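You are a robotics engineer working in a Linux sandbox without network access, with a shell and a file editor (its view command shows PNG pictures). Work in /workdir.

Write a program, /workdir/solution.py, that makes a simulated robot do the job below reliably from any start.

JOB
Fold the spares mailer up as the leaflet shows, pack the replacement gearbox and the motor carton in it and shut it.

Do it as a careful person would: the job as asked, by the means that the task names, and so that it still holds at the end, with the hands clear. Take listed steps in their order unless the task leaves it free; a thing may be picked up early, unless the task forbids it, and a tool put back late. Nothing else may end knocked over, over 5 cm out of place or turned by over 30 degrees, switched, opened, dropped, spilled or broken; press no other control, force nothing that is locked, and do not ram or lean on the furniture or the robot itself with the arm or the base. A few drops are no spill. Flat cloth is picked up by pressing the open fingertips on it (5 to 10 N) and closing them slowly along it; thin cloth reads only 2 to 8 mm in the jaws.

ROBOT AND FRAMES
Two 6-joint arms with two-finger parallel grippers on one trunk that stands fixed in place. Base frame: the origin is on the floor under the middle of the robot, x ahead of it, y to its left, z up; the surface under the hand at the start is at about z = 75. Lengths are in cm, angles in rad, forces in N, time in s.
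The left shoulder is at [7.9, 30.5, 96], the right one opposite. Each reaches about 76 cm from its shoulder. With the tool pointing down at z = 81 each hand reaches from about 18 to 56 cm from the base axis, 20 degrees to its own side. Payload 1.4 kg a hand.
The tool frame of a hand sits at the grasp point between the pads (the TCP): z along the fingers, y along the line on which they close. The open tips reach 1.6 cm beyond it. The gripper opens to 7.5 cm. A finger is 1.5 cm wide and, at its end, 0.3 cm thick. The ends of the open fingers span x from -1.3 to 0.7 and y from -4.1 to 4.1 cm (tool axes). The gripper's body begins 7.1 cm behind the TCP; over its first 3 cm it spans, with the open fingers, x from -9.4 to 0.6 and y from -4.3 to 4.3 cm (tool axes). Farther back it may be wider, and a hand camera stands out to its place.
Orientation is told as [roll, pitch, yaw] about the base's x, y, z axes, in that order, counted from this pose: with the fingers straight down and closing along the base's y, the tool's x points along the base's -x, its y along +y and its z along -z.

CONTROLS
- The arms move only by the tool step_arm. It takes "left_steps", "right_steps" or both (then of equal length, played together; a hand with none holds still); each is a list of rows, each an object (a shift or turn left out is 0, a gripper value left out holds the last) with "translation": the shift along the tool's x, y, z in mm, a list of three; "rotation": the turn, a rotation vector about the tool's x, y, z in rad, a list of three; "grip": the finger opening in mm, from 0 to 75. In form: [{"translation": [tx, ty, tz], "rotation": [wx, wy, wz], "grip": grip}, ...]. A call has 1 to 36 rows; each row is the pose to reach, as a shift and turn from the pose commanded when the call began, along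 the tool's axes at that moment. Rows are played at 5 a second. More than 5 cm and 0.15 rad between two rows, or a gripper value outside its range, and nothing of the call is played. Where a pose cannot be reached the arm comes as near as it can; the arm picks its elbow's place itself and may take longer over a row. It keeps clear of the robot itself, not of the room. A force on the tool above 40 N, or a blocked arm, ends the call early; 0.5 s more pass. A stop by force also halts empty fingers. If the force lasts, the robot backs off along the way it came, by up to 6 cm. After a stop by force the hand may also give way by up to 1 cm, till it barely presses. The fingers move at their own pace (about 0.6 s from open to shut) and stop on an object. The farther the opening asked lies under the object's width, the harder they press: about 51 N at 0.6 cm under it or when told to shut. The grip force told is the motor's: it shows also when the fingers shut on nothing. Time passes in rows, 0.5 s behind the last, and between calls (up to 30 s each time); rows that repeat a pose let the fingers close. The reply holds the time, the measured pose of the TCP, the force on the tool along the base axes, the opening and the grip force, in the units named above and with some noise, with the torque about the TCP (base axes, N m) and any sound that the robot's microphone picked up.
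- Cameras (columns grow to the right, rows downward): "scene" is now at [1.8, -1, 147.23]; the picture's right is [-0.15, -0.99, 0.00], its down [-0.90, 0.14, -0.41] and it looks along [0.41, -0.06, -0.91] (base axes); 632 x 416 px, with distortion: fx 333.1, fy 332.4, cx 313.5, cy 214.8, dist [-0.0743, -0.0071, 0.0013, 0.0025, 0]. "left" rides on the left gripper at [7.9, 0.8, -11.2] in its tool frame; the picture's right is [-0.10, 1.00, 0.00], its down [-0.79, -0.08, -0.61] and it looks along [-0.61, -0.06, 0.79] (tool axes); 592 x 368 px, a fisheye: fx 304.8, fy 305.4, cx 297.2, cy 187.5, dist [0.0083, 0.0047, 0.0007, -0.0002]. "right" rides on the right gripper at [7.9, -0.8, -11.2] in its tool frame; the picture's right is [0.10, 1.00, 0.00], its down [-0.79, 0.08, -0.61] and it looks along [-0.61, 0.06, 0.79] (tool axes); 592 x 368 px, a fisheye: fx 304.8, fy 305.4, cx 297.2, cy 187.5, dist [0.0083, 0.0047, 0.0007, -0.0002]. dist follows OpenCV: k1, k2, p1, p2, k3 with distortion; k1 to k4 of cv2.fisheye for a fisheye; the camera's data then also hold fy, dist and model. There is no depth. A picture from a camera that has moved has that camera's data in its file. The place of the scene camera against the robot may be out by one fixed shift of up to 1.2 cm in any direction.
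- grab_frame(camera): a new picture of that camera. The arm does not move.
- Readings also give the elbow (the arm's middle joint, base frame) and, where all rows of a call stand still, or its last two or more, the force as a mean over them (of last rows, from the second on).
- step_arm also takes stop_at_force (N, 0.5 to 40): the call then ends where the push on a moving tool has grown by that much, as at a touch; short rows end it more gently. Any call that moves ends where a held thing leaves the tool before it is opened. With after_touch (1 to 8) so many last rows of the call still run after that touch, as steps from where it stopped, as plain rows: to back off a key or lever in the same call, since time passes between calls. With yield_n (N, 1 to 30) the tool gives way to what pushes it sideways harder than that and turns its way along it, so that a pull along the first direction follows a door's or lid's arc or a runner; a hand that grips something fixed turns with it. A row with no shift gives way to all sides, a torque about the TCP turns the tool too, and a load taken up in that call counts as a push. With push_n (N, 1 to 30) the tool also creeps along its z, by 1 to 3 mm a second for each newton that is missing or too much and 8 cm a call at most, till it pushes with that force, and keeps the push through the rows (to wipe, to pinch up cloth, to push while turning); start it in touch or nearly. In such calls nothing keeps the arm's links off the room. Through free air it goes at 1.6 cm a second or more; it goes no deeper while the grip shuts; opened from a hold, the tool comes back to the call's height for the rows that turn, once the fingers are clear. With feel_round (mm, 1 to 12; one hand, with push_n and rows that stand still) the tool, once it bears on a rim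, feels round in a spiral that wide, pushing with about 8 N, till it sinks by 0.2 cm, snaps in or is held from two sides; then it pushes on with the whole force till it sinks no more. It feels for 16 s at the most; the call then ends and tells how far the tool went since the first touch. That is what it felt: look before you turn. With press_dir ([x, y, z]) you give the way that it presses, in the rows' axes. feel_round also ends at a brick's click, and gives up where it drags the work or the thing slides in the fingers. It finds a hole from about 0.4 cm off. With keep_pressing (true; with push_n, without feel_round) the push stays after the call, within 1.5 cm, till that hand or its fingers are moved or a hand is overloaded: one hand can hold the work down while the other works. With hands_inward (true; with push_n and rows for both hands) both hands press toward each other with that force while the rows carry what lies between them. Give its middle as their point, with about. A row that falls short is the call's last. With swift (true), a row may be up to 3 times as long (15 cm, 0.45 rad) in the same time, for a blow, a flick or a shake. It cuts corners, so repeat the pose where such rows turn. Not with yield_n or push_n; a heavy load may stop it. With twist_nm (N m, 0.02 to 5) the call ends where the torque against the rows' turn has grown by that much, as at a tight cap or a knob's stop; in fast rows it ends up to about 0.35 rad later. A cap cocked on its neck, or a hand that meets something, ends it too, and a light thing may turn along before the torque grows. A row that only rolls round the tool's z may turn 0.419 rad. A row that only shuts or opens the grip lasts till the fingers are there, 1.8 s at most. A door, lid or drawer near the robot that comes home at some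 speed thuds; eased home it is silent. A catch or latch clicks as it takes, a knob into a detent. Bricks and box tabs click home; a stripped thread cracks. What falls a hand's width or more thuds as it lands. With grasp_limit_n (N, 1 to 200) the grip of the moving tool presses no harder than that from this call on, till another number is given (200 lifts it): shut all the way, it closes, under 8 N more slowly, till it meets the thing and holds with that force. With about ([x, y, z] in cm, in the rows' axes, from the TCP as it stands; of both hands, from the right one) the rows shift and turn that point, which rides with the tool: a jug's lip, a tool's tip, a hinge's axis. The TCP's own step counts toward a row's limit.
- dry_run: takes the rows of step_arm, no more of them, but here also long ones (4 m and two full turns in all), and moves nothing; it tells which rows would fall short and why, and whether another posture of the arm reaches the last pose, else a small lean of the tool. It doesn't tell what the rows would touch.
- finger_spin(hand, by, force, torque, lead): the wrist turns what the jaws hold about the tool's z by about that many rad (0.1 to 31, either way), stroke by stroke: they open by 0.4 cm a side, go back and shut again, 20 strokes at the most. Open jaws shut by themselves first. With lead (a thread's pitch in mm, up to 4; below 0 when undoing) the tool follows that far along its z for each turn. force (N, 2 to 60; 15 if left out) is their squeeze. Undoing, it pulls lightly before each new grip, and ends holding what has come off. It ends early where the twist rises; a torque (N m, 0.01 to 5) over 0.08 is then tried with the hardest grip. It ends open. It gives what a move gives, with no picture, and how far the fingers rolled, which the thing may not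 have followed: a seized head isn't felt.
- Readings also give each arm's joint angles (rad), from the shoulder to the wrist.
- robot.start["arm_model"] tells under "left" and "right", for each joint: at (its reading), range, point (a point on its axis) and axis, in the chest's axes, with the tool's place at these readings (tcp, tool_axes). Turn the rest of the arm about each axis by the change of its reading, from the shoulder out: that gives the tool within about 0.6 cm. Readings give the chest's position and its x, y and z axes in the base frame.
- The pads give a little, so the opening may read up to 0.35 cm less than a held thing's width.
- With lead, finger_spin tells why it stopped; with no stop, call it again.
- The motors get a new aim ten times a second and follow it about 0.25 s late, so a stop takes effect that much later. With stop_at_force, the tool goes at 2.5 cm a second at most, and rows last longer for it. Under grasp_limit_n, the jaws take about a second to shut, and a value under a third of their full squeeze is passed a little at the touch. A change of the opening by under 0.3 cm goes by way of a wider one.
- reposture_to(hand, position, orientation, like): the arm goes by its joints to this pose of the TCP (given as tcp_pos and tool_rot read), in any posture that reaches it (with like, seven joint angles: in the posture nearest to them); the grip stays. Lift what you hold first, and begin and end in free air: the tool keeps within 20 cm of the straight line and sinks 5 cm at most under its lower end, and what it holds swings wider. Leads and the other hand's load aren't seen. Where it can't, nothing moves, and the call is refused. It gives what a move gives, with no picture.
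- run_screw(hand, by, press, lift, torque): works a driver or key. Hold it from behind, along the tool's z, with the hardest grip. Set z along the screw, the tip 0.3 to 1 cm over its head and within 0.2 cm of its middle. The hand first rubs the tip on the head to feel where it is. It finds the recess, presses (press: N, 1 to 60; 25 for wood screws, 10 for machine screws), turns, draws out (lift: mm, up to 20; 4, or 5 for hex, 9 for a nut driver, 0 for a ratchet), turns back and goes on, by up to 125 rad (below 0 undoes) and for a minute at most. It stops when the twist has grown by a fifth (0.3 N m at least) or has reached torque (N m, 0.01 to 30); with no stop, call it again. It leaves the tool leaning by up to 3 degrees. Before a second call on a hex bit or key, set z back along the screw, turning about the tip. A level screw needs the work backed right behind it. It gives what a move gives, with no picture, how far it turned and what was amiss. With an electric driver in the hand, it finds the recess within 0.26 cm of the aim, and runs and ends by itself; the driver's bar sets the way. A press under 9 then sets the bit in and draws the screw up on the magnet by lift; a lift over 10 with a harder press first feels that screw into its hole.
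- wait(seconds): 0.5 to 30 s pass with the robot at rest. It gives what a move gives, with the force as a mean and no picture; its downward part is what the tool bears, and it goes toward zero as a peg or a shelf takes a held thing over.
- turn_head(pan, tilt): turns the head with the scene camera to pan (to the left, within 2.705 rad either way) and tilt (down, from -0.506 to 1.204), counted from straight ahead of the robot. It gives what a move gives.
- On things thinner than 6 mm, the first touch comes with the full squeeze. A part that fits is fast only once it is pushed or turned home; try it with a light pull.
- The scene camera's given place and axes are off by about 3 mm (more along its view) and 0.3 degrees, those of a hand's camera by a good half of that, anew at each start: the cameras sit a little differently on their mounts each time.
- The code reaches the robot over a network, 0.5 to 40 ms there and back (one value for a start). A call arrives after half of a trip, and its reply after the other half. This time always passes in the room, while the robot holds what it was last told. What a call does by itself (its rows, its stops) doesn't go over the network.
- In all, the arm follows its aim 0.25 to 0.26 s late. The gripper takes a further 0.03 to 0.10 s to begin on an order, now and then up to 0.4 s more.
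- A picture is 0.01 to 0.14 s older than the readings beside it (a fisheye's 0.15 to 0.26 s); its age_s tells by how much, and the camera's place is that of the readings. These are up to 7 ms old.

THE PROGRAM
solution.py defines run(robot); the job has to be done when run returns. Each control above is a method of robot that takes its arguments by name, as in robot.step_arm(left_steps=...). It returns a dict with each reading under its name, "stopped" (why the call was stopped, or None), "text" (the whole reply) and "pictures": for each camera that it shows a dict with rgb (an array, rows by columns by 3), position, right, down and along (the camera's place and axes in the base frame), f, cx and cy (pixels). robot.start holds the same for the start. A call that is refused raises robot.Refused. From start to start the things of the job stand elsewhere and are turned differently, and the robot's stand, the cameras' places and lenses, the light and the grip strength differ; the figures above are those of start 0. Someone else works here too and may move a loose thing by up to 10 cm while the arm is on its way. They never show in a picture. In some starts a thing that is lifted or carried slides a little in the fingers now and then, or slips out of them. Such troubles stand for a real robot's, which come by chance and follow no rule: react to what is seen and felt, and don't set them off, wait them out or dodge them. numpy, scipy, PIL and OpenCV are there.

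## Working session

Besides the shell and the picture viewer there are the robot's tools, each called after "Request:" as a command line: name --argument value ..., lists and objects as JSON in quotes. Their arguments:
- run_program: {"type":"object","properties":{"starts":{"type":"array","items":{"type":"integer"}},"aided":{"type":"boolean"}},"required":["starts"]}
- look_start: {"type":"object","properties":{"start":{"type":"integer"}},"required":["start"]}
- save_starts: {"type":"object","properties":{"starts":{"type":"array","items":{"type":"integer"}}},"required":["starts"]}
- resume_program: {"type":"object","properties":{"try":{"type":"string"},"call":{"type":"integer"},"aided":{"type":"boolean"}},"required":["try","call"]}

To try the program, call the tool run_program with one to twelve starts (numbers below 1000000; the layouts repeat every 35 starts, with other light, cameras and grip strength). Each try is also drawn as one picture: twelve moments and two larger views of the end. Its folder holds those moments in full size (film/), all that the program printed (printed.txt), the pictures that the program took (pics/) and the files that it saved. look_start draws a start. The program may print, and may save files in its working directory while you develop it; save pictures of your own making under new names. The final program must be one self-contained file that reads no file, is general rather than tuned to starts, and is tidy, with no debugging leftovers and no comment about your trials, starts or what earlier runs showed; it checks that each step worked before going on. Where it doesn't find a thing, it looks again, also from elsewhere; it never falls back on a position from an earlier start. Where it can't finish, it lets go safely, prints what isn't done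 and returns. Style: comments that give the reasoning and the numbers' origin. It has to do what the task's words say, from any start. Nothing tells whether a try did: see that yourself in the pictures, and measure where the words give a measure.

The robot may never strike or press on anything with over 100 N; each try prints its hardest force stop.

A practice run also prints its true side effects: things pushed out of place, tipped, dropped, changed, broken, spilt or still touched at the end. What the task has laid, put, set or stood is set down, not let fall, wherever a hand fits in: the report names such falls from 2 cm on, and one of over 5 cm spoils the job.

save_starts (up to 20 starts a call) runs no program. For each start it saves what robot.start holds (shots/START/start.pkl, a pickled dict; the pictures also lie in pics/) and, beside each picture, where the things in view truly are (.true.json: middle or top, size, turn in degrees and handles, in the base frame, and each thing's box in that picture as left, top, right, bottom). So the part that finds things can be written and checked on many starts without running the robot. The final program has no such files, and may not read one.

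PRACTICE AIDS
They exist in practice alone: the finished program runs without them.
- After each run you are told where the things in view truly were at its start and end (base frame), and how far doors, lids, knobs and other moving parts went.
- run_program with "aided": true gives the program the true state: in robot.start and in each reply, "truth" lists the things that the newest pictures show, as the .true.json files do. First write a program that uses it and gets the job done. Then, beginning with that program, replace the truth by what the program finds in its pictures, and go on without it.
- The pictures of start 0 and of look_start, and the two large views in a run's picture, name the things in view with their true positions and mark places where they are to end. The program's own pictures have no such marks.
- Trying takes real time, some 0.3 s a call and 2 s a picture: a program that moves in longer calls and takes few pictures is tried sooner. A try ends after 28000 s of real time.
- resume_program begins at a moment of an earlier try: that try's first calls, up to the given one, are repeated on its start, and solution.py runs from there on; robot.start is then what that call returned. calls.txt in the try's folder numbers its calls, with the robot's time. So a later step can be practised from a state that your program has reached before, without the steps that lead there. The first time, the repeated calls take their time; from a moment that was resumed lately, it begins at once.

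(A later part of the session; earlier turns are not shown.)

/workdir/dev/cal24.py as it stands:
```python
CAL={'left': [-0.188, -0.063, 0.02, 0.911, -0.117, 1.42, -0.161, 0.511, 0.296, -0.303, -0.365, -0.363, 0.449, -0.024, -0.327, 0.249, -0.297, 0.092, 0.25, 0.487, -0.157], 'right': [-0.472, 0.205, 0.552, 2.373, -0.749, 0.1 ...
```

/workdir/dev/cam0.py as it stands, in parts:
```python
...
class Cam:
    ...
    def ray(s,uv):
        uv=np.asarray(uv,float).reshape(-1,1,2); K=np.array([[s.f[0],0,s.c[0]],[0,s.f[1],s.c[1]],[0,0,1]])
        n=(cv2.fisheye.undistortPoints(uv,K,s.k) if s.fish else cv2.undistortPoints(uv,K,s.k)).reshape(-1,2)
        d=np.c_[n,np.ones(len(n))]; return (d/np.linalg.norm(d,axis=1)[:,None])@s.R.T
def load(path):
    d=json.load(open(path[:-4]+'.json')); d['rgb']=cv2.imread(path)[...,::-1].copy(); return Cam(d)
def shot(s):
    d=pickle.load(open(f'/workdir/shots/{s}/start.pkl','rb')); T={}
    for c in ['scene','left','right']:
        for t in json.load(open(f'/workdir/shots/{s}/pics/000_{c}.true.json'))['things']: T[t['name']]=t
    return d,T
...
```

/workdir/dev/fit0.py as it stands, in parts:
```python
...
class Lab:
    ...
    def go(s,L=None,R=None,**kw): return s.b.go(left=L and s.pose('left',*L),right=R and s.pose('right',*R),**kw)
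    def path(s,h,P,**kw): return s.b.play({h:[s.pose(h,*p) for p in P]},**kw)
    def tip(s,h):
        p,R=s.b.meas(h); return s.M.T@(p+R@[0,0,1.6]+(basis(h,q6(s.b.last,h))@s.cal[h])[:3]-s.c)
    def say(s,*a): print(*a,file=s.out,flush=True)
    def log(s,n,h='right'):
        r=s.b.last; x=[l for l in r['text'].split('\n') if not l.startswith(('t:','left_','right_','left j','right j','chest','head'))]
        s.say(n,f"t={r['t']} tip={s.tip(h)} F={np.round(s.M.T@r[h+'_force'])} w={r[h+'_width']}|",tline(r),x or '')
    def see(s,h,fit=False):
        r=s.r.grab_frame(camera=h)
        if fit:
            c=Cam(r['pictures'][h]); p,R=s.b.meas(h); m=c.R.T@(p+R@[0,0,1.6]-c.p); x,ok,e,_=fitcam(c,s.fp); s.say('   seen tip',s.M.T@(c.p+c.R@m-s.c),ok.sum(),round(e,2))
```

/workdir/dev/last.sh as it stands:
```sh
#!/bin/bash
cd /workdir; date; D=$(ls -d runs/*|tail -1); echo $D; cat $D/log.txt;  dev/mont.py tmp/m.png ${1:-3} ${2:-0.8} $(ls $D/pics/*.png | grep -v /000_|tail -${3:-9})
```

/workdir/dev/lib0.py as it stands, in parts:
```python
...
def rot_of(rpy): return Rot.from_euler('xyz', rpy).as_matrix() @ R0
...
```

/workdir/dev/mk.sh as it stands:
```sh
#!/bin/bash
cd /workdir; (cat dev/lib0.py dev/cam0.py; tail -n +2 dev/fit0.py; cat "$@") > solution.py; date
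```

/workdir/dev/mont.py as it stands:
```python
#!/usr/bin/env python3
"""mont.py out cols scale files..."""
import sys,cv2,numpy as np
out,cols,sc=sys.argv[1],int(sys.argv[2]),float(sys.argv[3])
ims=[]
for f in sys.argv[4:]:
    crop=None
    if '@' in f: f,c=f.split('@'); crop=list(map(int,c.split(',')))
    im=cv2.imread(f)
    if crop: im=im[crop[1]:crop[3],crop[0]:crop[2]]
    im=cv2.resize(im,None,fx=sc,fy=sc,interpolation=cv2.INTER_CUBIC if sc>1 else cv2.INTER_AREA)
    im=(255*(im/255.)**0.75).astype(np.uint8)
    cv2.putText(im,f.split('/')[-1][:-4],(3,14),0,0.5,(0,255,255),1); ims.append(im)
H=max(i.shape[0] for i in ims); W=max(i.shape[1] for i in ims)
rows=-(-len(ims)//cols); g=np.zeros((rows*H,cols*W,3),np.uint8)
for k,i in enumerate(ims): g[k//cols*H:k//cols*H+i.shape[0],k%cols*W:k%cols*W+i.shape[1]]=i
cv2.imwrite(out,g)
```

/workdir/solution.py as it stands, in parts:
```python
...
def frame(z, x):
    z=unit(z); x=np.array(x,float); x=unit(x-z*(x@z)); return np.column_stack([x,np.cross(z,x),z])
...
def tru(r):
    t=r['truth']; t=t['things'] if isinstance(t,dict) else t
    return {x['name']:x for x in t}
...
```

Request:
run_program --starts '[24]' --aided true

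```text
start 24: the program ran to its end; ended at 62 s after 27 calls; force stops 0; side effects: spares box is still touched; spares box right side is still touched; picture: runs/011_start24/film.png
truly, at the start (base frame, cm): spares mailer middle [37.6, -1.3, 75.1], turned -107.0 degrees; replacement gearbox middle [55.8, 15.9, 76.0], turned 77.0 degrees; spares mailer inside top [38.0, -1.4, 75.3], turned -107.0 degrees; motor carton middle [53.0, -25.1, 76.0], turned 6.0 degrees; spares mailer right inner wall middle [32.2, -18.7, 75.1], turned to -0.0 degrees (shut 90.0, open 0.0); spares mailer left inner wall middle [43.0, 16.2, 75.1], turned to -0.0 degrees (shut 90.0, open 0.0); clipboard middle [45.5, 71.0, 75.9], turned -84.0 degrees; spares mailer left front ear middle [33.6, 11.0, 75.1], turned to -0.0 degrees (shut 90.0, open 0.0); spares mailer right wall top middle [33.2, -15.7, 75.1], turned to -0.0 degrees (shut 90.0, open 0.0); spares mailer left wall top middle [42.1, 13.1, 75.1], turned to -0.0 degrees (shut 90.0, open 0.0); packing box middle [-7.0, 63.0, 79.0], turned 3.0 degrees; spares mailer left outer wall middle [41.1, 10.0, 75.1], turned to -0.0 degrees (shut 90.0, open 0.0); spares mailer right outer wall middle [34.1, -12.6, 75.1], turned to -0.0 degrees (shut 90.0, open 0.0); packing box lid middle [-7.5, 72.0, 89.0], turned to 105.0 degrees (shut 0.0, open 120.0); spares mailer right back ear middle [41.6, -13.5, 75.1], turned to 0.0 degrees (shut 90.0, open 0.0)
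truly, at the end (base frame, cm): spares mailer middle [38.0, -1.5, 75.1], turned -107.0 degrees; replacement gearbox middle [55.8, 15.9, 76.0], turned 77.0 degrees; spares mailer inside top [38.4, -1.7, 75.3], turned -107.0 degrees; motor carton middle [53.0, -25.1, 76.0], turned 6.0 degrees; spares mailer right wall top middle [36.2, -7.5, 80.8], turned to 21.1 degrees (shut 90.0, open 0.0); spares mailer right outer wall middle [35.8, -8.8, 77.9], turned to 114.0 degrees (shut 90.0, open 0.0); spares mailer left outer wall middle [41.4, 9.8, 75.2], turned to 0.8 degrees (shut 90.0, open 0.0); spares mailer right inner wall middle [36.9, -5.2, 83.0], turned to 1.1 degrees (shut 90.0, open 0.0); spares mailer left front ear middle [33.9, 10.7, 75.2], turned to 0.6 degrees (shut 90.0, open 0.0); spares mailer left wall top middle [42.4, 12.9, 75.2], turned to -0.1 degrees (shut 90.0, open 0.0); spares mailer right front ear middle [27.9, -9.4, 75.2], turned to 0.1 degrees (shut 90.0, open 0.0); spares mailer left back ear middle [48.2, 6.4, 75.2], turned to 0.5 degrees (shut 90.0, open 0.0); spares mailer right back ear middle [42.1, -13.7, 75.2], turned to 0.2 degrees (shut 90.0, open 0.0); spares mailer front wall middle [30.8, 0.6, 75.1], turned to 0.0 degrees (shut 90.0, open 0.0); spares mailer left inner wall middle [43.3, 16.0, 75.3], turned to -0.1 degrees (shut 90.0, open 0.0); spares mailer back wall middle [45.3, -3.7, 75.2], turned to -0.0 degrees (shut 90.0, open 0.0)
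truly, parts that move: spares mailer right inner wall turns from 90 (shut) to 0 (open) degrees: -0 at the start, -0 to 12.6 on the way, 1.1 at the end; spares mailer left inner wall turns from 90 (shut) to 0 (open) degrees: -0 at the start, -0.1 to -0 on the way, -0.1 at the end; spares mailer left front ear turns from 90 (shut) to 0 (open) degrees: -0 at the start, -0 to 0.6 on the way, 0.6 at the end; spares mailer right wall top turns from 90 (shut) to 0 (open) degrees: -0 at the start, -0 to 48.3 on the way, 21.1 at the end; spares mailer left wall top turns from 90 (shut) to 0 (open) degrees: -0 at the start, -0.1 to -0 on the way, -0.1 at the end; spares mailer left outer wall turns from 90 (shut) to 0 (open) degrees: -0 at the start, -0 to 0.8 on the way, 0.8 at the end; spares mailer right outer wall turns from 90 (shut) to 0 (open) degrees: -0 at the start, -0 to 142.2 on the way, 114 at the end; packing box lid turns from 0 (shut) to 120 (open) degrees: 105 at the start, 105 to 105 on the way, 105 at the end
```

```bash
/workdir/dev/last.sh
```

```text
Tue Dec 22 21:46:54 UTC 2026
runs/011_start24
butt t=7.0 tip=[21.66 -2.13 -0.36] F=[10. -2.  6.] w=0.0| M[37.7, -1.9, 75.1] -107.0 tilt0  
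up t=10.2 tip=[11.84 -1.94  9.88] F=[ 7. -4.  1.] w=0.0| M[37.7, -2.0, 75.1] -107.0 tilt0 ro=46 rt=48 ri=13 
off t=12.1 tip=[23.06 -2.09  7.86] F=[-3.  3. -0.] w=0.0| M[37.7, -2.0, 75.1] -107.0 tilt0 ro=18 rt=21 ri=1 
in t=15.8 tip=[13.78  0.09  0.82] F=[ 3. -0.  5.] w=0.0| M[37.7, -2.0, 75.1] -107.0 tilt0 ro=24 rt=28 ri=3 
to 60 t=17.3 tip=[12.04  0.01  3.28] F=[3. 0. 2.] w=0.0| M[37.7, -2.0, 75.2] -107.0 tilt0 lfe=0 lbe=0 lo=1 ro=50 rt=22 ri=1 
   back t=19.1 tip=[13.81 -0.08  0.3 ] F=[ 6. -1.  7.] w=0.0| M[37.7, -2.0, 75.1] -107.0 tilt0 lfe=0 lbe=0 lo=1 ro=18 rt=35 ri=6 
to 90 t=21.4 tip=[ 9.59 -0.24  3.99] F=[ 2. -1. -1.] w=0.0| M[37.7, -2.0, 75.2] -107.0 tilt0 lfe=0 lbe=0 lo=1 ro=86 rt=22 ri=1 
   back t=23.2 tip=[12.73  0.04  2.56] F=[-0. -0.  2.] w=0.0| M[37.7, -2.0, 75.1] -107.0 tilt0 lfe=0 lbe=0 lo=1 ro=43 rt=21 ri=1 
wait t=31.7 tip=[12.74  0.03  2.55] F=[ 0.  0. -0.] w=0.0| M[37.7, -2.0, 75.1] -107.0 tilt0 lfe=0 lbe=0 lo=1 ro=43 rt=21 ri=1 
to 110 t=33.9 tip=[ 8.1  -0.24  4.13] F=[2. 0. 2.] w=0.0| M[37.7, -2.0, 75.2] -107.0 tilt0 lfe=0 lbe=0 lo=1 ro=106 rt=21 ri=1 
wait t=39.4 tip=[ 8.09 -0.2   4.14] F=[ 2. -0.  0.] w=0.0| M[37.7, -2.1, 75.1] -107.0 tilt0 lfe=0 lbe=0 lo=1 ro=107 rt=21 ri=1 
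   back t=41.1 tip=[11.81  0.11  3.88] F=[-0.  0.  1.] w=0.0| M[37.7, -2.1, 75.1] -107.0 tilt0 lfe=0 lbe=0 lo=1 ro=61 rt=21 ri=1 
to 130 t=43.2 tip=[ 6.45 -0.25  3.39] F=[ 3. -1.  2.] w=0.0| M[37.7, -2.1, 75.1] -107.0 tilt0 lfe=0 lbe=0 lo=1 ro=130 rt=21 ri=1 
   back t=45.2 tip=[10.35 -0.03  4.28] F=[ 2. -1.  3.] w=0.0| M[37.7, -2.1, 75.1] -107.0 tilt0 lfe=0 lbe=0 lo=1 ro=79 rt=21 ri=1 
wait t=53.7 tip=[10.37  0.02  4.3 ] F=[ 1.  0. -0.] w=0.0| M[37.7, -2.1, 75.1] -107.0 tilt0 lfe=0 lbe=0 lo=1 ro=79 rt=21 ri=1 
to 150 t=55.9 tip=[ 5.63 -0.17  2.83] F=[12. -2. 10.] w=0.0| M[37.7, -2.1, 75.1] -107.0 tilt0 lfe=0 lbe=0 lo=1 ro=142 rt=21 ri=1 
   back t=57.6 tip=[8.66 0.09 4.54] F=[-3.  2. -3.] w=0.0| M[37.7, -2.1, 75.1] -107.0 tilt0 lfe=0 lbe=0 lo=1 ro=101 rt=21 ri=1 
to 170 t=59.8 tip=[ 4.89 -0.03  2.65] F=[17. -2. 17.] w=0.0| M[38.0, -1.5, 75.1] -107.0 tilt0 lfe=1 lbe=0 lo=1 ro=142 rt=21 ri=1 
   back t=61.5 tip=[ 6.94 -0.06  4.34] F=[-0.  2. -1.] w=0.0| M[38.0, -1.5, 75.1] -107.0 tilt0 lfe=1 lbe=0 lo=1 ro=114 rt=21 ri=1 
```

View /workdir/tmp/m.png

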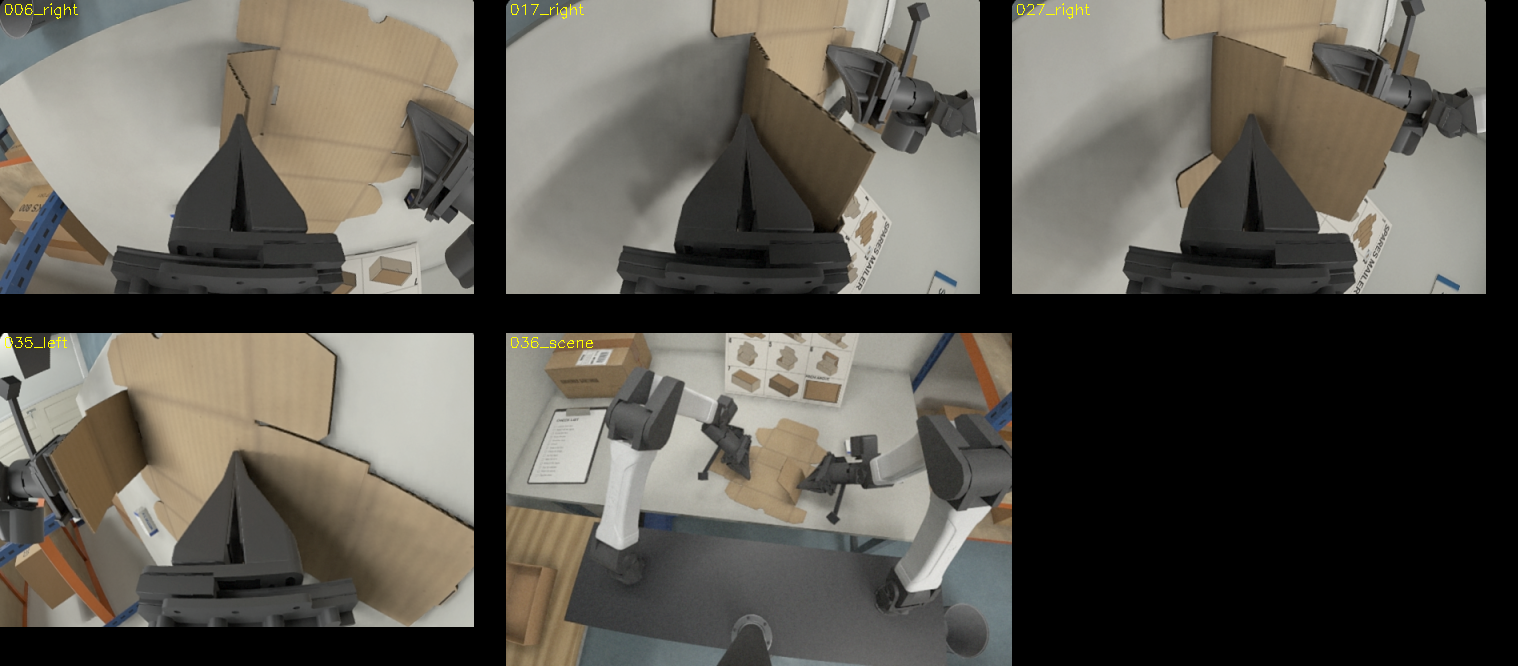

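```bash
cd /workdir && tail -5 runs/011_start24/calls.txt; cat > dev/e7.py <<'E'
def run(robot):
    l=Lab(robot,CAL,np.array([38,-1.5,np.radians(-107)]))
    X=[0,-1,0]; zt=[-1.3,0,-1]
    def P(a,r,off=0,z=zt,y=0): a=np.radians(a); return ([8.83+r*np.cos(a)+off*np.sin(a),y,r*np.sin(a)-off*np.cos(a)],z,X)
    def sweep(a,b,r=4.8): l.path('right',[P(x,r,0.3) for x in np.linspace(a,b,int(abs(a-b)/15)+2)[1:]]); l.log(f'{a}->{b}')
    sweep(115,30); l.b.last=robot.wait(seconds=5); l.log('wait')
    sweep(30,150); sweep(150,30); sweep(30,150); l.b.last=robot.wait(seconds=15); l.log('wait'); sweep(150,30)
    # now the upper creases: push the inner wall over
    sweep(30,70)
    for p in ([9,0,8],[6,0,9],[3,0,8.5],[1,0,7],[0,0,5],[0,0,3],[0.5,0,1.5]):
        l.go(R=(p,[-0.6,0,-1],X),step=1.2); l.log(p)
    l.see('right'); l.see('left')
    l.go(R=([0,0,16],[-0.6,0,-1],X),step=1.5); l.log('off')
    l.see('left')
E
dev/mk.sh dev/cal24.py dev/e7.py
```

```text
23 57.6 s step_arm
24 59.8 s step_arm
25 61.5 s step_arm
26 61.5 s grab_frame
27 61.5 s grab_frame
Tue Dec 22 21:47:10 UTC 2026
```

Request:
resume_program --try "011_start24" --call 27 --aided true

```text
start 24: the program ran to its end; ended at 105 s after 19 calls; force stops 0; side effects: spares box is still touched; picture: runs/012_start24/film.png
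truly, at the start (base frame, cm): spares mailer middle [37.6, -1.3, 75.1], turned -107.0 degrees; replacement gearbox middle [55.8, 15.9, 76.0], turned 77.0 degrees; spares mailer inside top [38.0, -1.4, 75.3], turned -107.0 degrees; motor carton middle [53.0, -25.1, 76.0], turned 6.0 degrees; spares mailer right inner wall middle [32.2, -18.7, 75.1], turned to -0.0 degrees (shut 90.0, open 0.0); spares mailer left inner wall middle [43.0, 16.2, 75.1], turned to -0.0 degrees (shut 90.0, open 0.0); clipboard middle [45.5, 71.0, 75.9], turned -84.0 degrees; spares mailer left front ear middle [33.6, 11.0, 75.1], turned to -0.0 degrees (shut 90.0, open 0.0); spares mailer right wall top middle [33.2, -15.7, 75.1], turned to -0.0 degrees (shut 90.0, open 0.0); spares mailer left wall top middle [42.1, 13.1, 75.1], turned to -0.0 degrees (shut 90.0, open 0.0); packing box middle [-7.0, 63.0, 79.0], turned 3.0 degrees; spares mailer left outer wall middle [41.1, 10.0, 75.1], turned to -0.0 degrees (shut 90.0, open 0.0); spares mailer right outer wall middle [34.1, -12.6, 75.1], turned to -0.0 degrees (shut 90.0, open 0.0); packing box lid middle [-7.5, 72.0, 89.0], turned to 105.0 degrees (shut 0.0, open 120.0); spares mailer right back ear middle [41.6, -13.5, 75.1], turned to 0.0 degrees (shut 90.0, open 0.0)
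truly, at the end (base frame, cm): spares mailer middle [38.0, -1.7, 75.1], turned -107.0 degrees; replacement gearbox middle [55.8, 15.9, 76.0], turned 77.0 degrees; spares mailer inside top [38.4, -1.8, 75.3], turned -107.0 degrees; motor carton middle [53.0, -25.1, 76.0], turned 6.0 degrees; spares mailer left outer wall middle [41.4, 9.6, 75.2], turned to 0.8 degrees (shut 90.0, open 0.0); spares mailer left front ear middle [33.9, 10.5, 75.2], turned to 0.6 degrees (shut 90.0, open 0.0); spares mailer left wall top middle [42.3, 12.8, 75.2], turned to -0.1 degrees (shut 90.0, open 0.0); spares mailer left back ear middle [48.2, 6.2, 75.2], turned to 0.5 degrees (shut 90.0, open 0.0); spares mailer front wall middle [30.8, 0.5, 75.1], turned to 0.0 degrees (shut 90.0, open 0.0); spares mailer left inner wall middle [43.3, 15.8, 75.3], turned to -0.1 degrees (shut 90.0, open 0.0); spares mailer right inner wall middle [35.6, -9.9, 84.4], turned to 1.5 degrees (shut 90.0, open 0.0); spares mailer back wall middle [45.3, -3.9, 75.2], turned to 0.0 degrees (shut 90.0, open 0.0); spares mailer right wall top middle [35.3, -10.8, 81.3], turned to 23.0 degrees (shut 90.0, open 0.0); spares mailer right outer wall middle [35.4, -10.5, 78.1], turned to 82.4 degrees (shut 90.0, open 0.0); spares mailer left lid wing middle [55.2, 3.4, 75.2], turned to 0.4 degrees (shut 90.0, open 0.0); spares mailer lid middle [52.5, -6.0, 75.2], turned to -0.0 degrees (shut 90.0, open 0.0)
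truly, parts that move: spares mailer right inner wall turns from 90 (shut) to 0 (open) degrees: -0 at the start, -0 to 12.6 on the way, 1.5 at the end; spares mailer left inner wall turns from 90 (shut) to 0 (open) degrees: -0 at the start, -0.1 to -0 on the way, -0.1 at the end; spares mailer left front ear turns from 90 (shut) to 0 (open) degrees: -0 at the start, -0 to 0.6 on the way, 0.6 at the end; spares mailer right wall top turns from 90 (shut) to 0 (open) degrees: -0 at the start, -0 to 48.3 on the way, 23 at the end; spares mailer left wall top turns from 90 (shut) to 0 (open) degrees: -0 at the start, -0.1 to -0 on the way, -0.1 at the end; spares mailer left outer wall turns from 90 (shut) to 0 (open) degrees: -0 at the start, -0 to 0.8 on the way, 0.8 at the end; spares mailer right outer wall turns from 90 (shut) to 0 (open) degrees: -0 at the start, -0 to 142.2 on the way, 82.4 at the end; packing box lid turns from 0 (shut) to 120 (open) degrees: 105 at the start, 105 to 105 on the way, 105 at the end
```

```bash
/workdir/dev/last.sh
```

```text
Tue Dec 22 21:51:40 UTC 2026
runs/012_start24
115->30 t=63.3 tip=[13.19  0.13  2.18] F=[-2. -3.  3.] w=0.0| M[38.0, -1.5, 75.1] -107.0 tilt0 lfe=1 lbe=0 lo=1 ro=79 rt=21 ri=1 
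wait t=68.8 tip=[13.2   0.13  2.17] F=[-1.  0.  1.] w=0.0| M[38.0, -1.6, 75.1] -107.0 tilt0 lfe=1 lbe=0 lo=1 ro=79 rt=21 ri=1 
30->150 t=71.2 tip=[ 5.12 -0.09  2.99] F=[ 5. -1.  6.] w=0.0| M[38.0, -1.6, 75.1] -107.0 tilt0 lfe=1 lbe=0 lo=1 ro=140 rt=21 ri=1 
150->30 t=73.5 tip=[13.25  0.02  2.13] F=[-2.  1. -4.] w=0.0| M[38.0, -1.6, 75.1] -107.0 tilt0 lfe=1 lbe=0 lo=1 ro=79 rt=21 ri=1 
30->150 t=75.8 tip=[ 5.13 -0.09  3.07] F=[ 3. -3.  6.] w=0.0| M[38.0, -1.6, 75.1] -107.0 tilt0 lfe=1 lbe=0 lo=1 ro=139 rt=21 ri=1 
wait t=91.4 tip=[ 5.14 -0.07  3.07] F=[ 2. -1.  3.] w=0.0| M[38.0, -1.6, 75.1] -107.0 tilt0 lfe=1 lbe=0 lo=1 ro=139 rt=21 ri=1 
150->30 t=93.7 tip=[13.22  0.18  2.26] F=[-1.  1.  1.] w=0.0| M[38.0, -1.6, 75.1] -107.0 tilt0 lfe=1 lbe=0 lo=1 ro=82 rt=21 ri=1 
30->70 t=94.8 tip=[11.07 -0.06  4.21] F=[ 1. -1. -2.] w=0.0| M[38.0, -1.7, 75.1] -107.0 tilt0 lfe=1 lbe=0 lo=1 ro=82 rt=21 ri=1 
[9, 0, 8] t=96.4 tip=[ 9.36 -0.03  7.61] F=[ 1. -1. -1.] w=0.0| M[38.0, -1.7, 75.1] -107.0 tilt0 lfe=1 lbe=0 lo=1 ro=82 rt=21 ri=1 
[6, 0, 9] t=97.5 tip=[6.41 0.15 9.02] F=[ 3. -3. -0.] w=0.0| M[38.0, -1.7, 75.1] -107.0 tilt0 lfe=1 lbe=0 lo=1 ro=96 rt=21 ri=1 
[3, 0, 8.5] t=98.6 tip=[ 3.52 -0.    8.43] F=[ 2. -1.  1.] w=0.0| M[38.0, -1.7, 75.1] -107.0 tilt0 lfe=1 lbe=0 lo=1 ro=112 rt=21 ri=1 
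[1, 0, 7] t=99.8 tip=[1.48 0.02 6.82] F=[ 3. -2.  1.] w=0.0| M[38.0, -1.7, 75.1] -107.0 tilt0 lfe=1 lbe=0 lo=1 ro=126 rt=23 ri=1 
[0, 0, 5] t=100.7 tip=[0.31 0.11 5.12] F=[ 2. -3.  2.] w=0.0| M[38.0, -1.7, 75.1] -107.0 tilt0 lfe=1 lbe=0 lo=1 ro=137 rt=25 ri=2 
[0, 0, 3] t=101.6 tip=[-0.05  0.26  3.53] F=[1. 1. 5.] w=0.0| M[38.0, -1.7, 75.1] -107.0 tilt0 lfe=1 lbe=0 lo=1 ro=140 rt=39 ri=7 
[0.5, 0, 1.5] t=102.6 tip=[-0.2   0.62  2.46] F=[-0.  0.  3.] w=0.0| M[38.0, -1.7, 75.1] -107.0 tilt0 lfe=1 lbe=0 lo=1 ro=141 rt=48 ri=10 
off t=105.1 tip=[ 0.24  0.03 15.52] F=[-2.  2. -1.] w=0.0| M[38.0, -1.7, 75.1] -107.0 tilt0 lfe=1 lbe=0 lo=1 ro=82 rt=23 ri=2 
```

```bash
cd /workdir
cat > dev/e8.py <<'E'
def run(robot):
    l=Lab(robot,CAL,np.array([38,-1.5,np.radians(-107.2)])); X=[0,-1,0]; D=[0,0,-1]
    def edge():
        T=tru(l.b.last); g=lambda n:T['spares mailer right '+n]
        a=np.radians(np.cumsum([g(n)['now'] for n in ('outer wall','wall top','inner wall')]))
        x0=np.mean([(l.M.T@(np.array(T['spares mailer']['centre'])-l.c))[0]+8.83,(l.M.T@(np.array(g('outer wall')['pivot'])-l.c))[0]])
        L=np.array([5.89,.69,5.64]); return x0+L@np.cos(a)-.125*np.sin(a[2]),.125+L@np.sin(a)+.125*np.cos(a[2]),np.degrees(a[0])
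    def probe(h,z,x,name,ds):
        px=5.5; y=-2.5; key='L' if h=='left' else 'R'
        l.go(**{key:([px,y,15],z,x)}); l.go(**{key:([px,y,11.3],z,x)}); px=8.6; l.say(name)
        for d in ds:
            l.go(**{key:([px,y,12-d],z,x)},step=1); ex,ez,a=edge(); t=l.tip(h); v=frame(z,x).T@(np.array([ex,t[1],ez])-t)+[0,0,1.6]
            l.say('  ',v,round(a,1)); px+=(a-75)*0.2
        l.go(**{key:([px-3,y,12-d],z,x)}); l.go(**{key:([px-3,y,16],z,x)})
    l.go(R=([13,0,4],[-1.3,0,-1],X)); l.go(R=([13,0,16],D,X)); l.see('scene')
    ds=[.7,1.2,2,3,4,5,6,7,7.7,8.4,9,9.6]
    probe('right',D,X,'flank y',ds)
    probe('right',D,[1,0,0],'flank +x',ds)
    l.go(R=([22,0,18],[-.5,0,-1],X),L=([-7,-2,15],[0.8,0,-1],X))
    probe('left',[.6,0,-1],[-1,0,0],'flank -x',ds+[10.2,10.8,11.4])
    l.go(L=([-7,-2,5],[0.8,0,-1],X)); l.go(L=([-7,-2,-3],[0.8,0,-1],X),R=([4,0,16],D,X),step=1.5)
    l.see('scene')
    for x,z in ((13,8),(17,5),(19,2)):
        l.go(R=([5,0,9],D,X)); l.go(R=([x,0,z],D,X),step=2); l.log('rev'); l.go(R=([5,0,9],D,X),step=2); l.log('  free')
E
dev/mk.sh dev/cal24.py dev/e8.py; python3 - <<'E'
import os,subprocess
for gl in ('osmesa','egl'):
    print(gl,subprocess.run(['python3','-c','import mujoco;m=mujoco.MjModel.from_xml_string("<mujoco/>");r=mujoco.Renderer(m,100,100);print("ok")'],env=dict(os.environ,MUJOCO_GL=gl),capture_output=True,text=True).stdout)
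E
```

```text
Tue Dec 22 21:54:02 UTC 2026
osmesa 
egl 
```

Request:
resume_program --try "011_start24" --call 27 --aided true

```text
start 24: the program ran to its end; ended at 143 s after 67 calls; force stops 0; side effects: spares box is still touched; spares box front is still touched; spares box right inner is still touched; picture: runs/013_start24/film.png
truly, at the start (base frame, cm): spares mailer middle [37.6, -1.3, 75.1], turned -107.0 degrees; replacement gearbox middle [55.8, 15.9, 76.0], turned 77.0 degrees; spares mailer inside top [38.0, -1.4, 75.3], turned -107.0 degrees; motor carton middle [53.0, -25.1, 76.0], turned 6.0 degrees; spares mailer right inner wall middle [32.2, -18.7, 75.1], turned to -0.0 degrees (shut 90.0, open 0.0); spares mailer left inner wall middle [43.0, 16.2, 75.1], turned to -0.0 degrees (shut 90.0, open 0.0); clipboard middle [45.5, 71.0, 75.9], turned -84.0 degrees; spares mailer left front ear middle [33.6, 11.0, 75.1], turned to -0.0 degrees (shut 90.0, open 0.0); spares mailer right wall top middle [33.2, -15.7, 75.1], turned to -0.0 degrees (shut 90.0, open 0.0); spares mailer left wall top middle [42.1, 13.1, 75.1], turned to -0.0 degrees (shut 90.0, open 0.0); packing box middle [-7.0, 63.0, 79.0], turned 3.0 degrees; spares mailer left outer wall middle [41.1, 10.0, 75.1], turned to -0.0 degrees (shut 90.0, open 0.0); spares mailer right outer wall middle [34.1, -12.6, 75.1], turned to -0.0 degrees (shut 90.0, open 0.0); packing box lid middle [-7.5, 72.0, 89.0], turned to 105.0 degrees (shut 0.0, open 120.0); spares mailer right back ear middle [41.6, -13.5, 75.1], turned to 0.0 degrees (shut 90.0, open 0.0)
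truly, at the end (base frame, cm): spares mailer middle [41.4, 1.9, 75.1], turned -112.0 degrees; replacement gearbox middle [56.1, 16.6, 76.0], turned 77.0 degrees; spares mailer inside top [41.8, 1.7, 75.3], turned -112.0 degrees; motor carton middle [53.0, -25.1, 76.0], turned 6.0 degrees; spares mailer right inner wall middle [37.6, -7.6, 84.3], turned to 0.1 degrees (shut 90.0, open 0.0); spares mailer front wall middle [34.4, 4.7, 75.2], turned to 0.3 degrees (shut 90.0, open 0.0); spares mailer right wall top middle [37.5, -7.9, 81.1], turned to 23.0 degrees (shut 90.0, open 0.0); spares mailer right outer wall middle [37.8, -7.2, 78.0], turned to 72.8 degrees (shut 90.0, open 0.0); spares mailer left front ear middle [38.4, 14.4, 75.2], turned to 0.8 degrees (shut 90.0, open 0.0); spares mailer left outer wall middle [45.8, 12.8, 75.2], turned to 0.7 degrees (shut 90.0, open 0.0); spares mailer right front ear middle [30.6, -5.1, 75.2], turned to 0.7 degrees (shut 90.0, open 0.0); spares mailer back wall middle [48.5, -1.0, 75.2], turned to 0.0 degrees (shut 90.0, open 0.0); spares mailer left wall top middle [47.0, 15.9, 75.2], turned to -0.0 degrees (shut 90.0, open 0.0); spares mailer right back ear middle [44.4, -10.7, 75.2], turned to 0.4 degrees (shut 90.0, open 0.0); spares mailer left back ear middle [52.2, 8.9, 75.2], turned to 0.4 degrees (shut 90.0, open 0.0); spares mailer left inner wall middle [48.2, 18.8, 75.3], turned to -0.1 degrees (shut 90.0, open 0.0)
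truly, parts that move: spares mailer right inner wall turns from 90 (shut) to 0 (open) degrees: -0 at the start, -1.5 to 12.3 on the way, 0.1 at the end; spares mailer left inner wall turns from 90 (shut) to 0 (open) degrees: -0 at the start, -0.1 to -0 on the way, -0.1 at the end; spares mailer left front ear turns from 90 (shut) to 0 (open) degrees: -0 at the start, -0 to 0.8 on the way, 0.8 at the end; spares mailer right wall top turns from 90 (shut) to 0 (open) degrees: -0 at the start, -0 to 53.2 on the way, 23 at the end; spares mailer left wall top turns from 90 (shut) to 0 (open) degrees: -0 at the start, -0.1 to -0 on the way, -0 at the end; spares mailer left outer wall turns from 90 (shut) to 0 (open) degrees: -0 at the start, -0 to 0.8 on the way, 0.7 at the end; spares mailer right outer wall turns from 90 (shut) to 0 (open) degrees: -0 at the start, -0 to 114 on the way, 72.8 at the end; packing box lid turns from 0 (shut) to 120 (open) degrees: 105 at the start, 105 to 105 on the way, 105 at the end
```

```bash
/workdir/dev/last.sh | sed 's/lfe.*lo=. //'
```

```text
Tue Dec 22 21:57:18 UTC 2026
runs/013_start24
flank y
   [ 0.   -0.6   0.55] 75.8
   [ 0.   -0.73  0.11] 74.6
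   [ 0.   -0.89 -0.27] 74.6
   [ 0.   -1.04 -1.32] 73.9
   [ 0.   -1.46 -2.33] 72.8
   [ 0.   -2.   -3.39] 72.4
   [ 0.   -2.3  -4.47] 72.4
   [ 0.   -2.77 -5.43] 72.4
   [ 0.   -3.31 -6.15] 72.4
   [ 0.   -3.93 -6.74] 71.9
   [ 0.   -4.54 -7.42] 71.9
   [ 0.   -5.19 -8.  ] 71.9
flank +x
   [1.25 0.   0.56] 71.9
   [1.78 0.   0.34] 71.9
   [ 2.47  0.   -0.43] 71.9
   [ 3.11  0.   -1.39] 71.9
   [ 3.71  0.   -2.46] 71.9
   [ 4.27  0.   -3.45] 71.9
   [ 4.98  0.   -4.43] 71.9
   [ 5.54  0.   -5.43] 71.9
   [ 6.22  0.   -6.15] 71.9
   [ 6.83  0.   -6.81] 71.9
   [ 7.41  0.   -7.41] 71.9
   [ 8.03  0.   -8.12] 71.8
flank -x
   [-4.16  0.   -2.11] 70.1
   [-5.21  0.   -2.3 ] 70.0
   [-6.66  0.   -2.48] 70.0
   [-8.14  0.   -2.66] 70.0
   [-9.47  0.   -2.93] 70.0
   [-10.81   0.    -2.97] 70.0
   [-11.99   0.    -2.98] 70.0
   [-13.27   0.    -3.12] 70.0
   [-14.39   0.    -3.13] 70.0
   [-14.49   0.    -3.07] 70.0
   [-14.59   0.    -3.05] 70.0
   [-14.66   0.    -3.01] 70.0
   [-14.85   0.    -2.92] 70.1
   [-15.13   0.    -2.8 ] 70.0
   [-15.24   0.    -2.8 ] 70.1
rev t=131.3 tip=[14.22  0.07  7.67] F=[-3.  1. -0.] w=0.0| M[41.4, 1.9, 75.1] -112.0 tilt0 ro=50 rt=18 ri=-2 
  free t=132.8 tip=[6.27 0.29 8.99] F=[ 8. -4.  0.] w=0.0| M[41.4, 1.9, 75.1] -112.0 tilt0 ro=73 rt=23 
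rev t=135.4 tip=[18.38 -0.13  4.7 ] F=[-2.  3.  2.] w=0.0| M[41.4, 1.9, 75.1] -112.0 tilt0 ro=72 rt=23 
  free t=137.4 tip=[6.47 0.19 8.89] F=[ 3. -2. -0.] w=0.0| M[41.4, 1.9, 75.1] -112.0 tilt0 ro=72 rt=23 
rev t=140.4 tip=[20.35 -0.01  1.81] F=[-3.  2. -1.] w=0.0| M[41.4, 1.9, 75.1] -112.0 tilt0 ro=72 rt=23 
  free t=142.8 tip=[6.4  0.17 8.9 ] F=[ 7. -4.  0.] w=0.0| M[41.4, 1.9, 75.1] -112.0 tilt0 ro=73 rt=23 
```

```bash
cd /workdir && python3 - <<'E'
import cv2,numpy as np
def z(f,x0,y0,x1,y1,s):
    im=cv2.imread(f)[y0:y1,x0:x1]; im=cv2.resize(im,None,fx=s,fy=s,interpolation=cv2.INTER_CUBIC); im=(255*np.clip(im/170.,0,1)**0.7).astype(np.uint8)
    for x in range(-(-x0//20)*20,x1,20): cv2.line(im,(int((x-x0+.5)*s),0),(int((x-x0+.5)*s),8),(0,0,255),1); cv2.putText(im,str(x),(int((x-x0)*s)-10,20),0,0.35,(0,0,255))
    for y in range(-(-y0//20)*20,y1,20): cv2.line(im,(0,int((y-y0+.5)*s)),(8,int((y-y0+.5)*s)),(0,0,255),1); cv2.putText(im,str(y),(10,int((y-y0)*s)+5),0,0.35,(0,0,255))
    return im
a=z('runs/004_start24/pics/005_left.png',100,130,520,368,2.5); b=z('runs/005_start24/pics/003_left.png',160,130,460,368,2.5)
c=z('runs/006_start24/pics/013_right.png',390,150,592,340,4); d=z('runs/004_start24/pics/016_scene.png',60,195,310,385,4)
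top=np.hstack([a,b]); bot=np.hstack([c,d]); W=max(top.shape[1],bot.shape[1])
cv2.imwrite('tmp/m.png',np.vstack([np.pad(i,((0,0),(0,W-i.shape[1]),(0,0))) for i in (top,bot)]))
E
```

```text
(no output)
```

View /workdir/tmp/m.png

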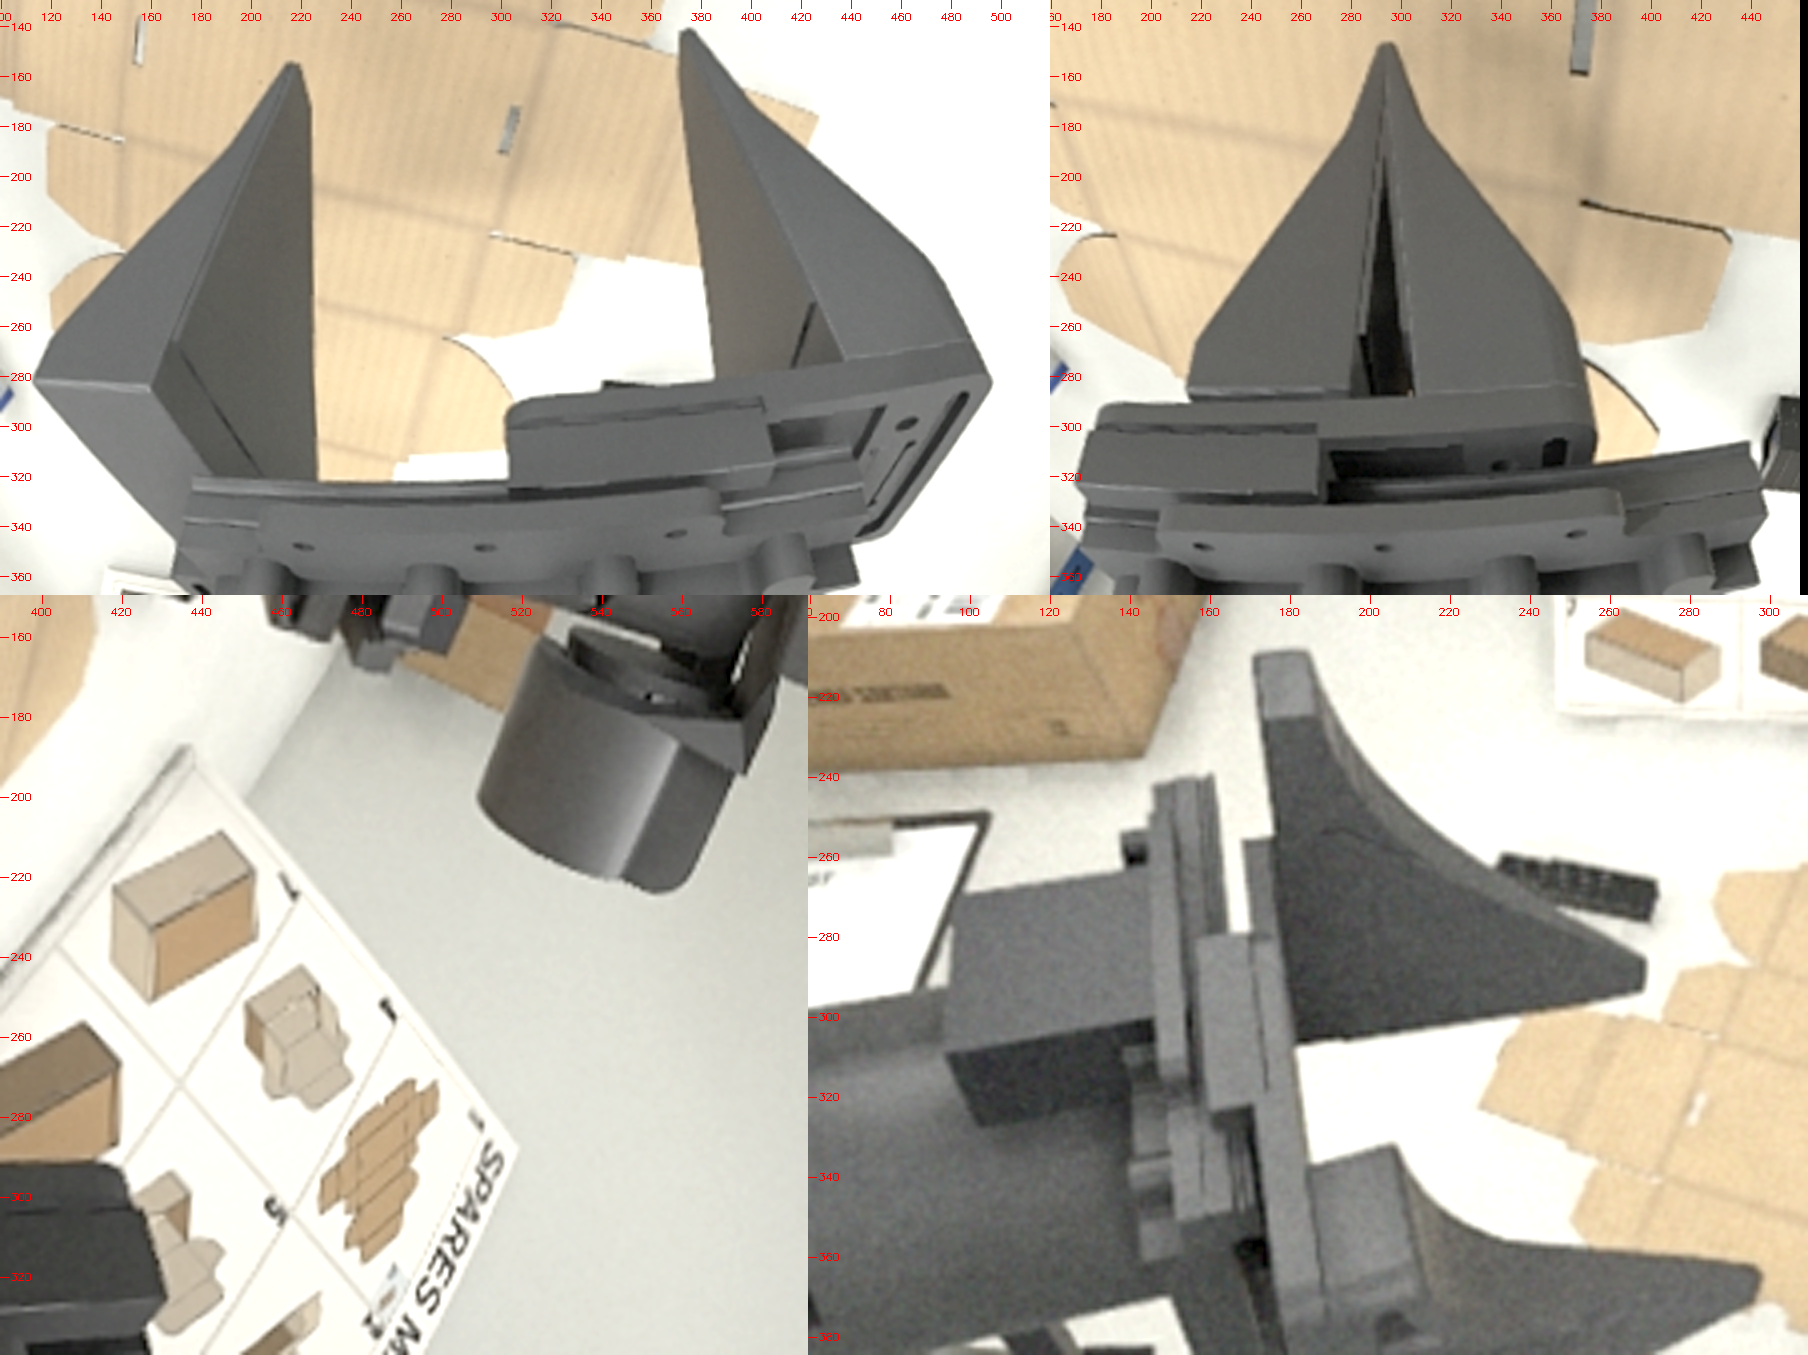

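```bash
cd /workdir && cat > tmp/t.py <<'E'
exec(open('dev/fit0.py').read()); np.set_printoptions(precision=2,suppress=True,linewidth=200)
d,T=shot(24); c=Cam(d['pictures']['left']); R=rot_of(d['left_tool_rot']); c.p=R.T@(c.p-d['left_tcp_pos']); c.R=R.T@c.R
for s,O,C in ((1,[(376.5,141),(401,173),(472,234),(491,266),(438,273)],[(298,146.5),(310,180),(368,255),(375,283),(307,287)]),(-1,[(213.5,155),(189,189),(121,263),(113,281),(160,284)],[(290.5,147),(280,181),(219,265),(214,284),(280,285)])):
    for o,k in zip(O,C):
        a=c.ray(o)[0];b=c.ray(k)[0]; t=np.linalg.lstsq(np.c_[a,-b],[0,3.75*s,0],rcond=None)[0]; print(s,c.p+b*t[1],np.linalg.norm(a*t[0]-b*t[1]-[0,3.75*s,0]).round(2))
for u,y in (((219,155),-3.75),((223,172),-3.75),((224,240),-3.9),((226,320),-4.0),((372,143),3.75),((371,160),3.75)):
    a=c.ray(u)[0]; print(u,c.p+a*(y-c.p[1])/a[1])
c=load('runs/004_start24/pics/016_scene.png'); R=rot_of([0,-1.4,-1.2]); p=np.array([16.45,2.97,124.62]); c.p=R.T@(c.p-p); c.R=R.T@c.R; print(c.p)
U=[(268.5,294),(268.5,286),(240,275),(215,262),(200,251),(190,238),(186,225),(173,225),(182,307)]
y=-3.85*np.sign(c.p[1]); P=np.array([c.p+a*(y-c.p[1])/a[1] for a in c.ray(U)]); print(P[0]); print((P-P[0])[:,[0,2]].T)
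E
python3 tmp/t.py; dev/mont.py tmp/m.png 2 3.5 runs/011_start24/pics/017_right.png@380,20,592,200 runs/005_start24/pics/013_right.png@420,20,592,240
```

```text
1 [0.77 0.15 1.19] 0.01
1 [ 0.71  0.62 -1.46] 0.0
1 [ 0.41  2.32 -5.24] 0.27
1 [ 0.74  2.29 -6.54] 0.01
1 [ 0.89  0.39 -6.59] 0.0
-1 [ 0.89 -0.19  0.99] 0.02
-1 [ 1.14 -0.51 -1.95] 0.02
-1 [ 0.83 -2.31 -5.63] 0.05
-1 [ 0.83 -2.34 -6.35] 0.01
-1 [ 0.89 -0.36 -6.47] 0.04
(219, 155) [ 0.7  -3.75  1.22]
(223, 172) [-0.24 -3.75  1.11]
(224, 240) [-2.73 -3.9  -1.21]
(226, 320) [-5.23 -4.   -4.36]
(372, 143) [0.5  3.75 1.47]
(371, 160) [-0.53  3.75  1.53]
[-24.66 -12.39  -5.92]
[1.51 3.85 0.39]
[[  0.    -1.32  -3.83  -6.09  -7.63  -9.13 -10.41 -10.57  -0.96]
 [  0.    -0.09  -2.69  -4.62  -5.61  -6.17  -6.3   -7.09  -7.62]]
```

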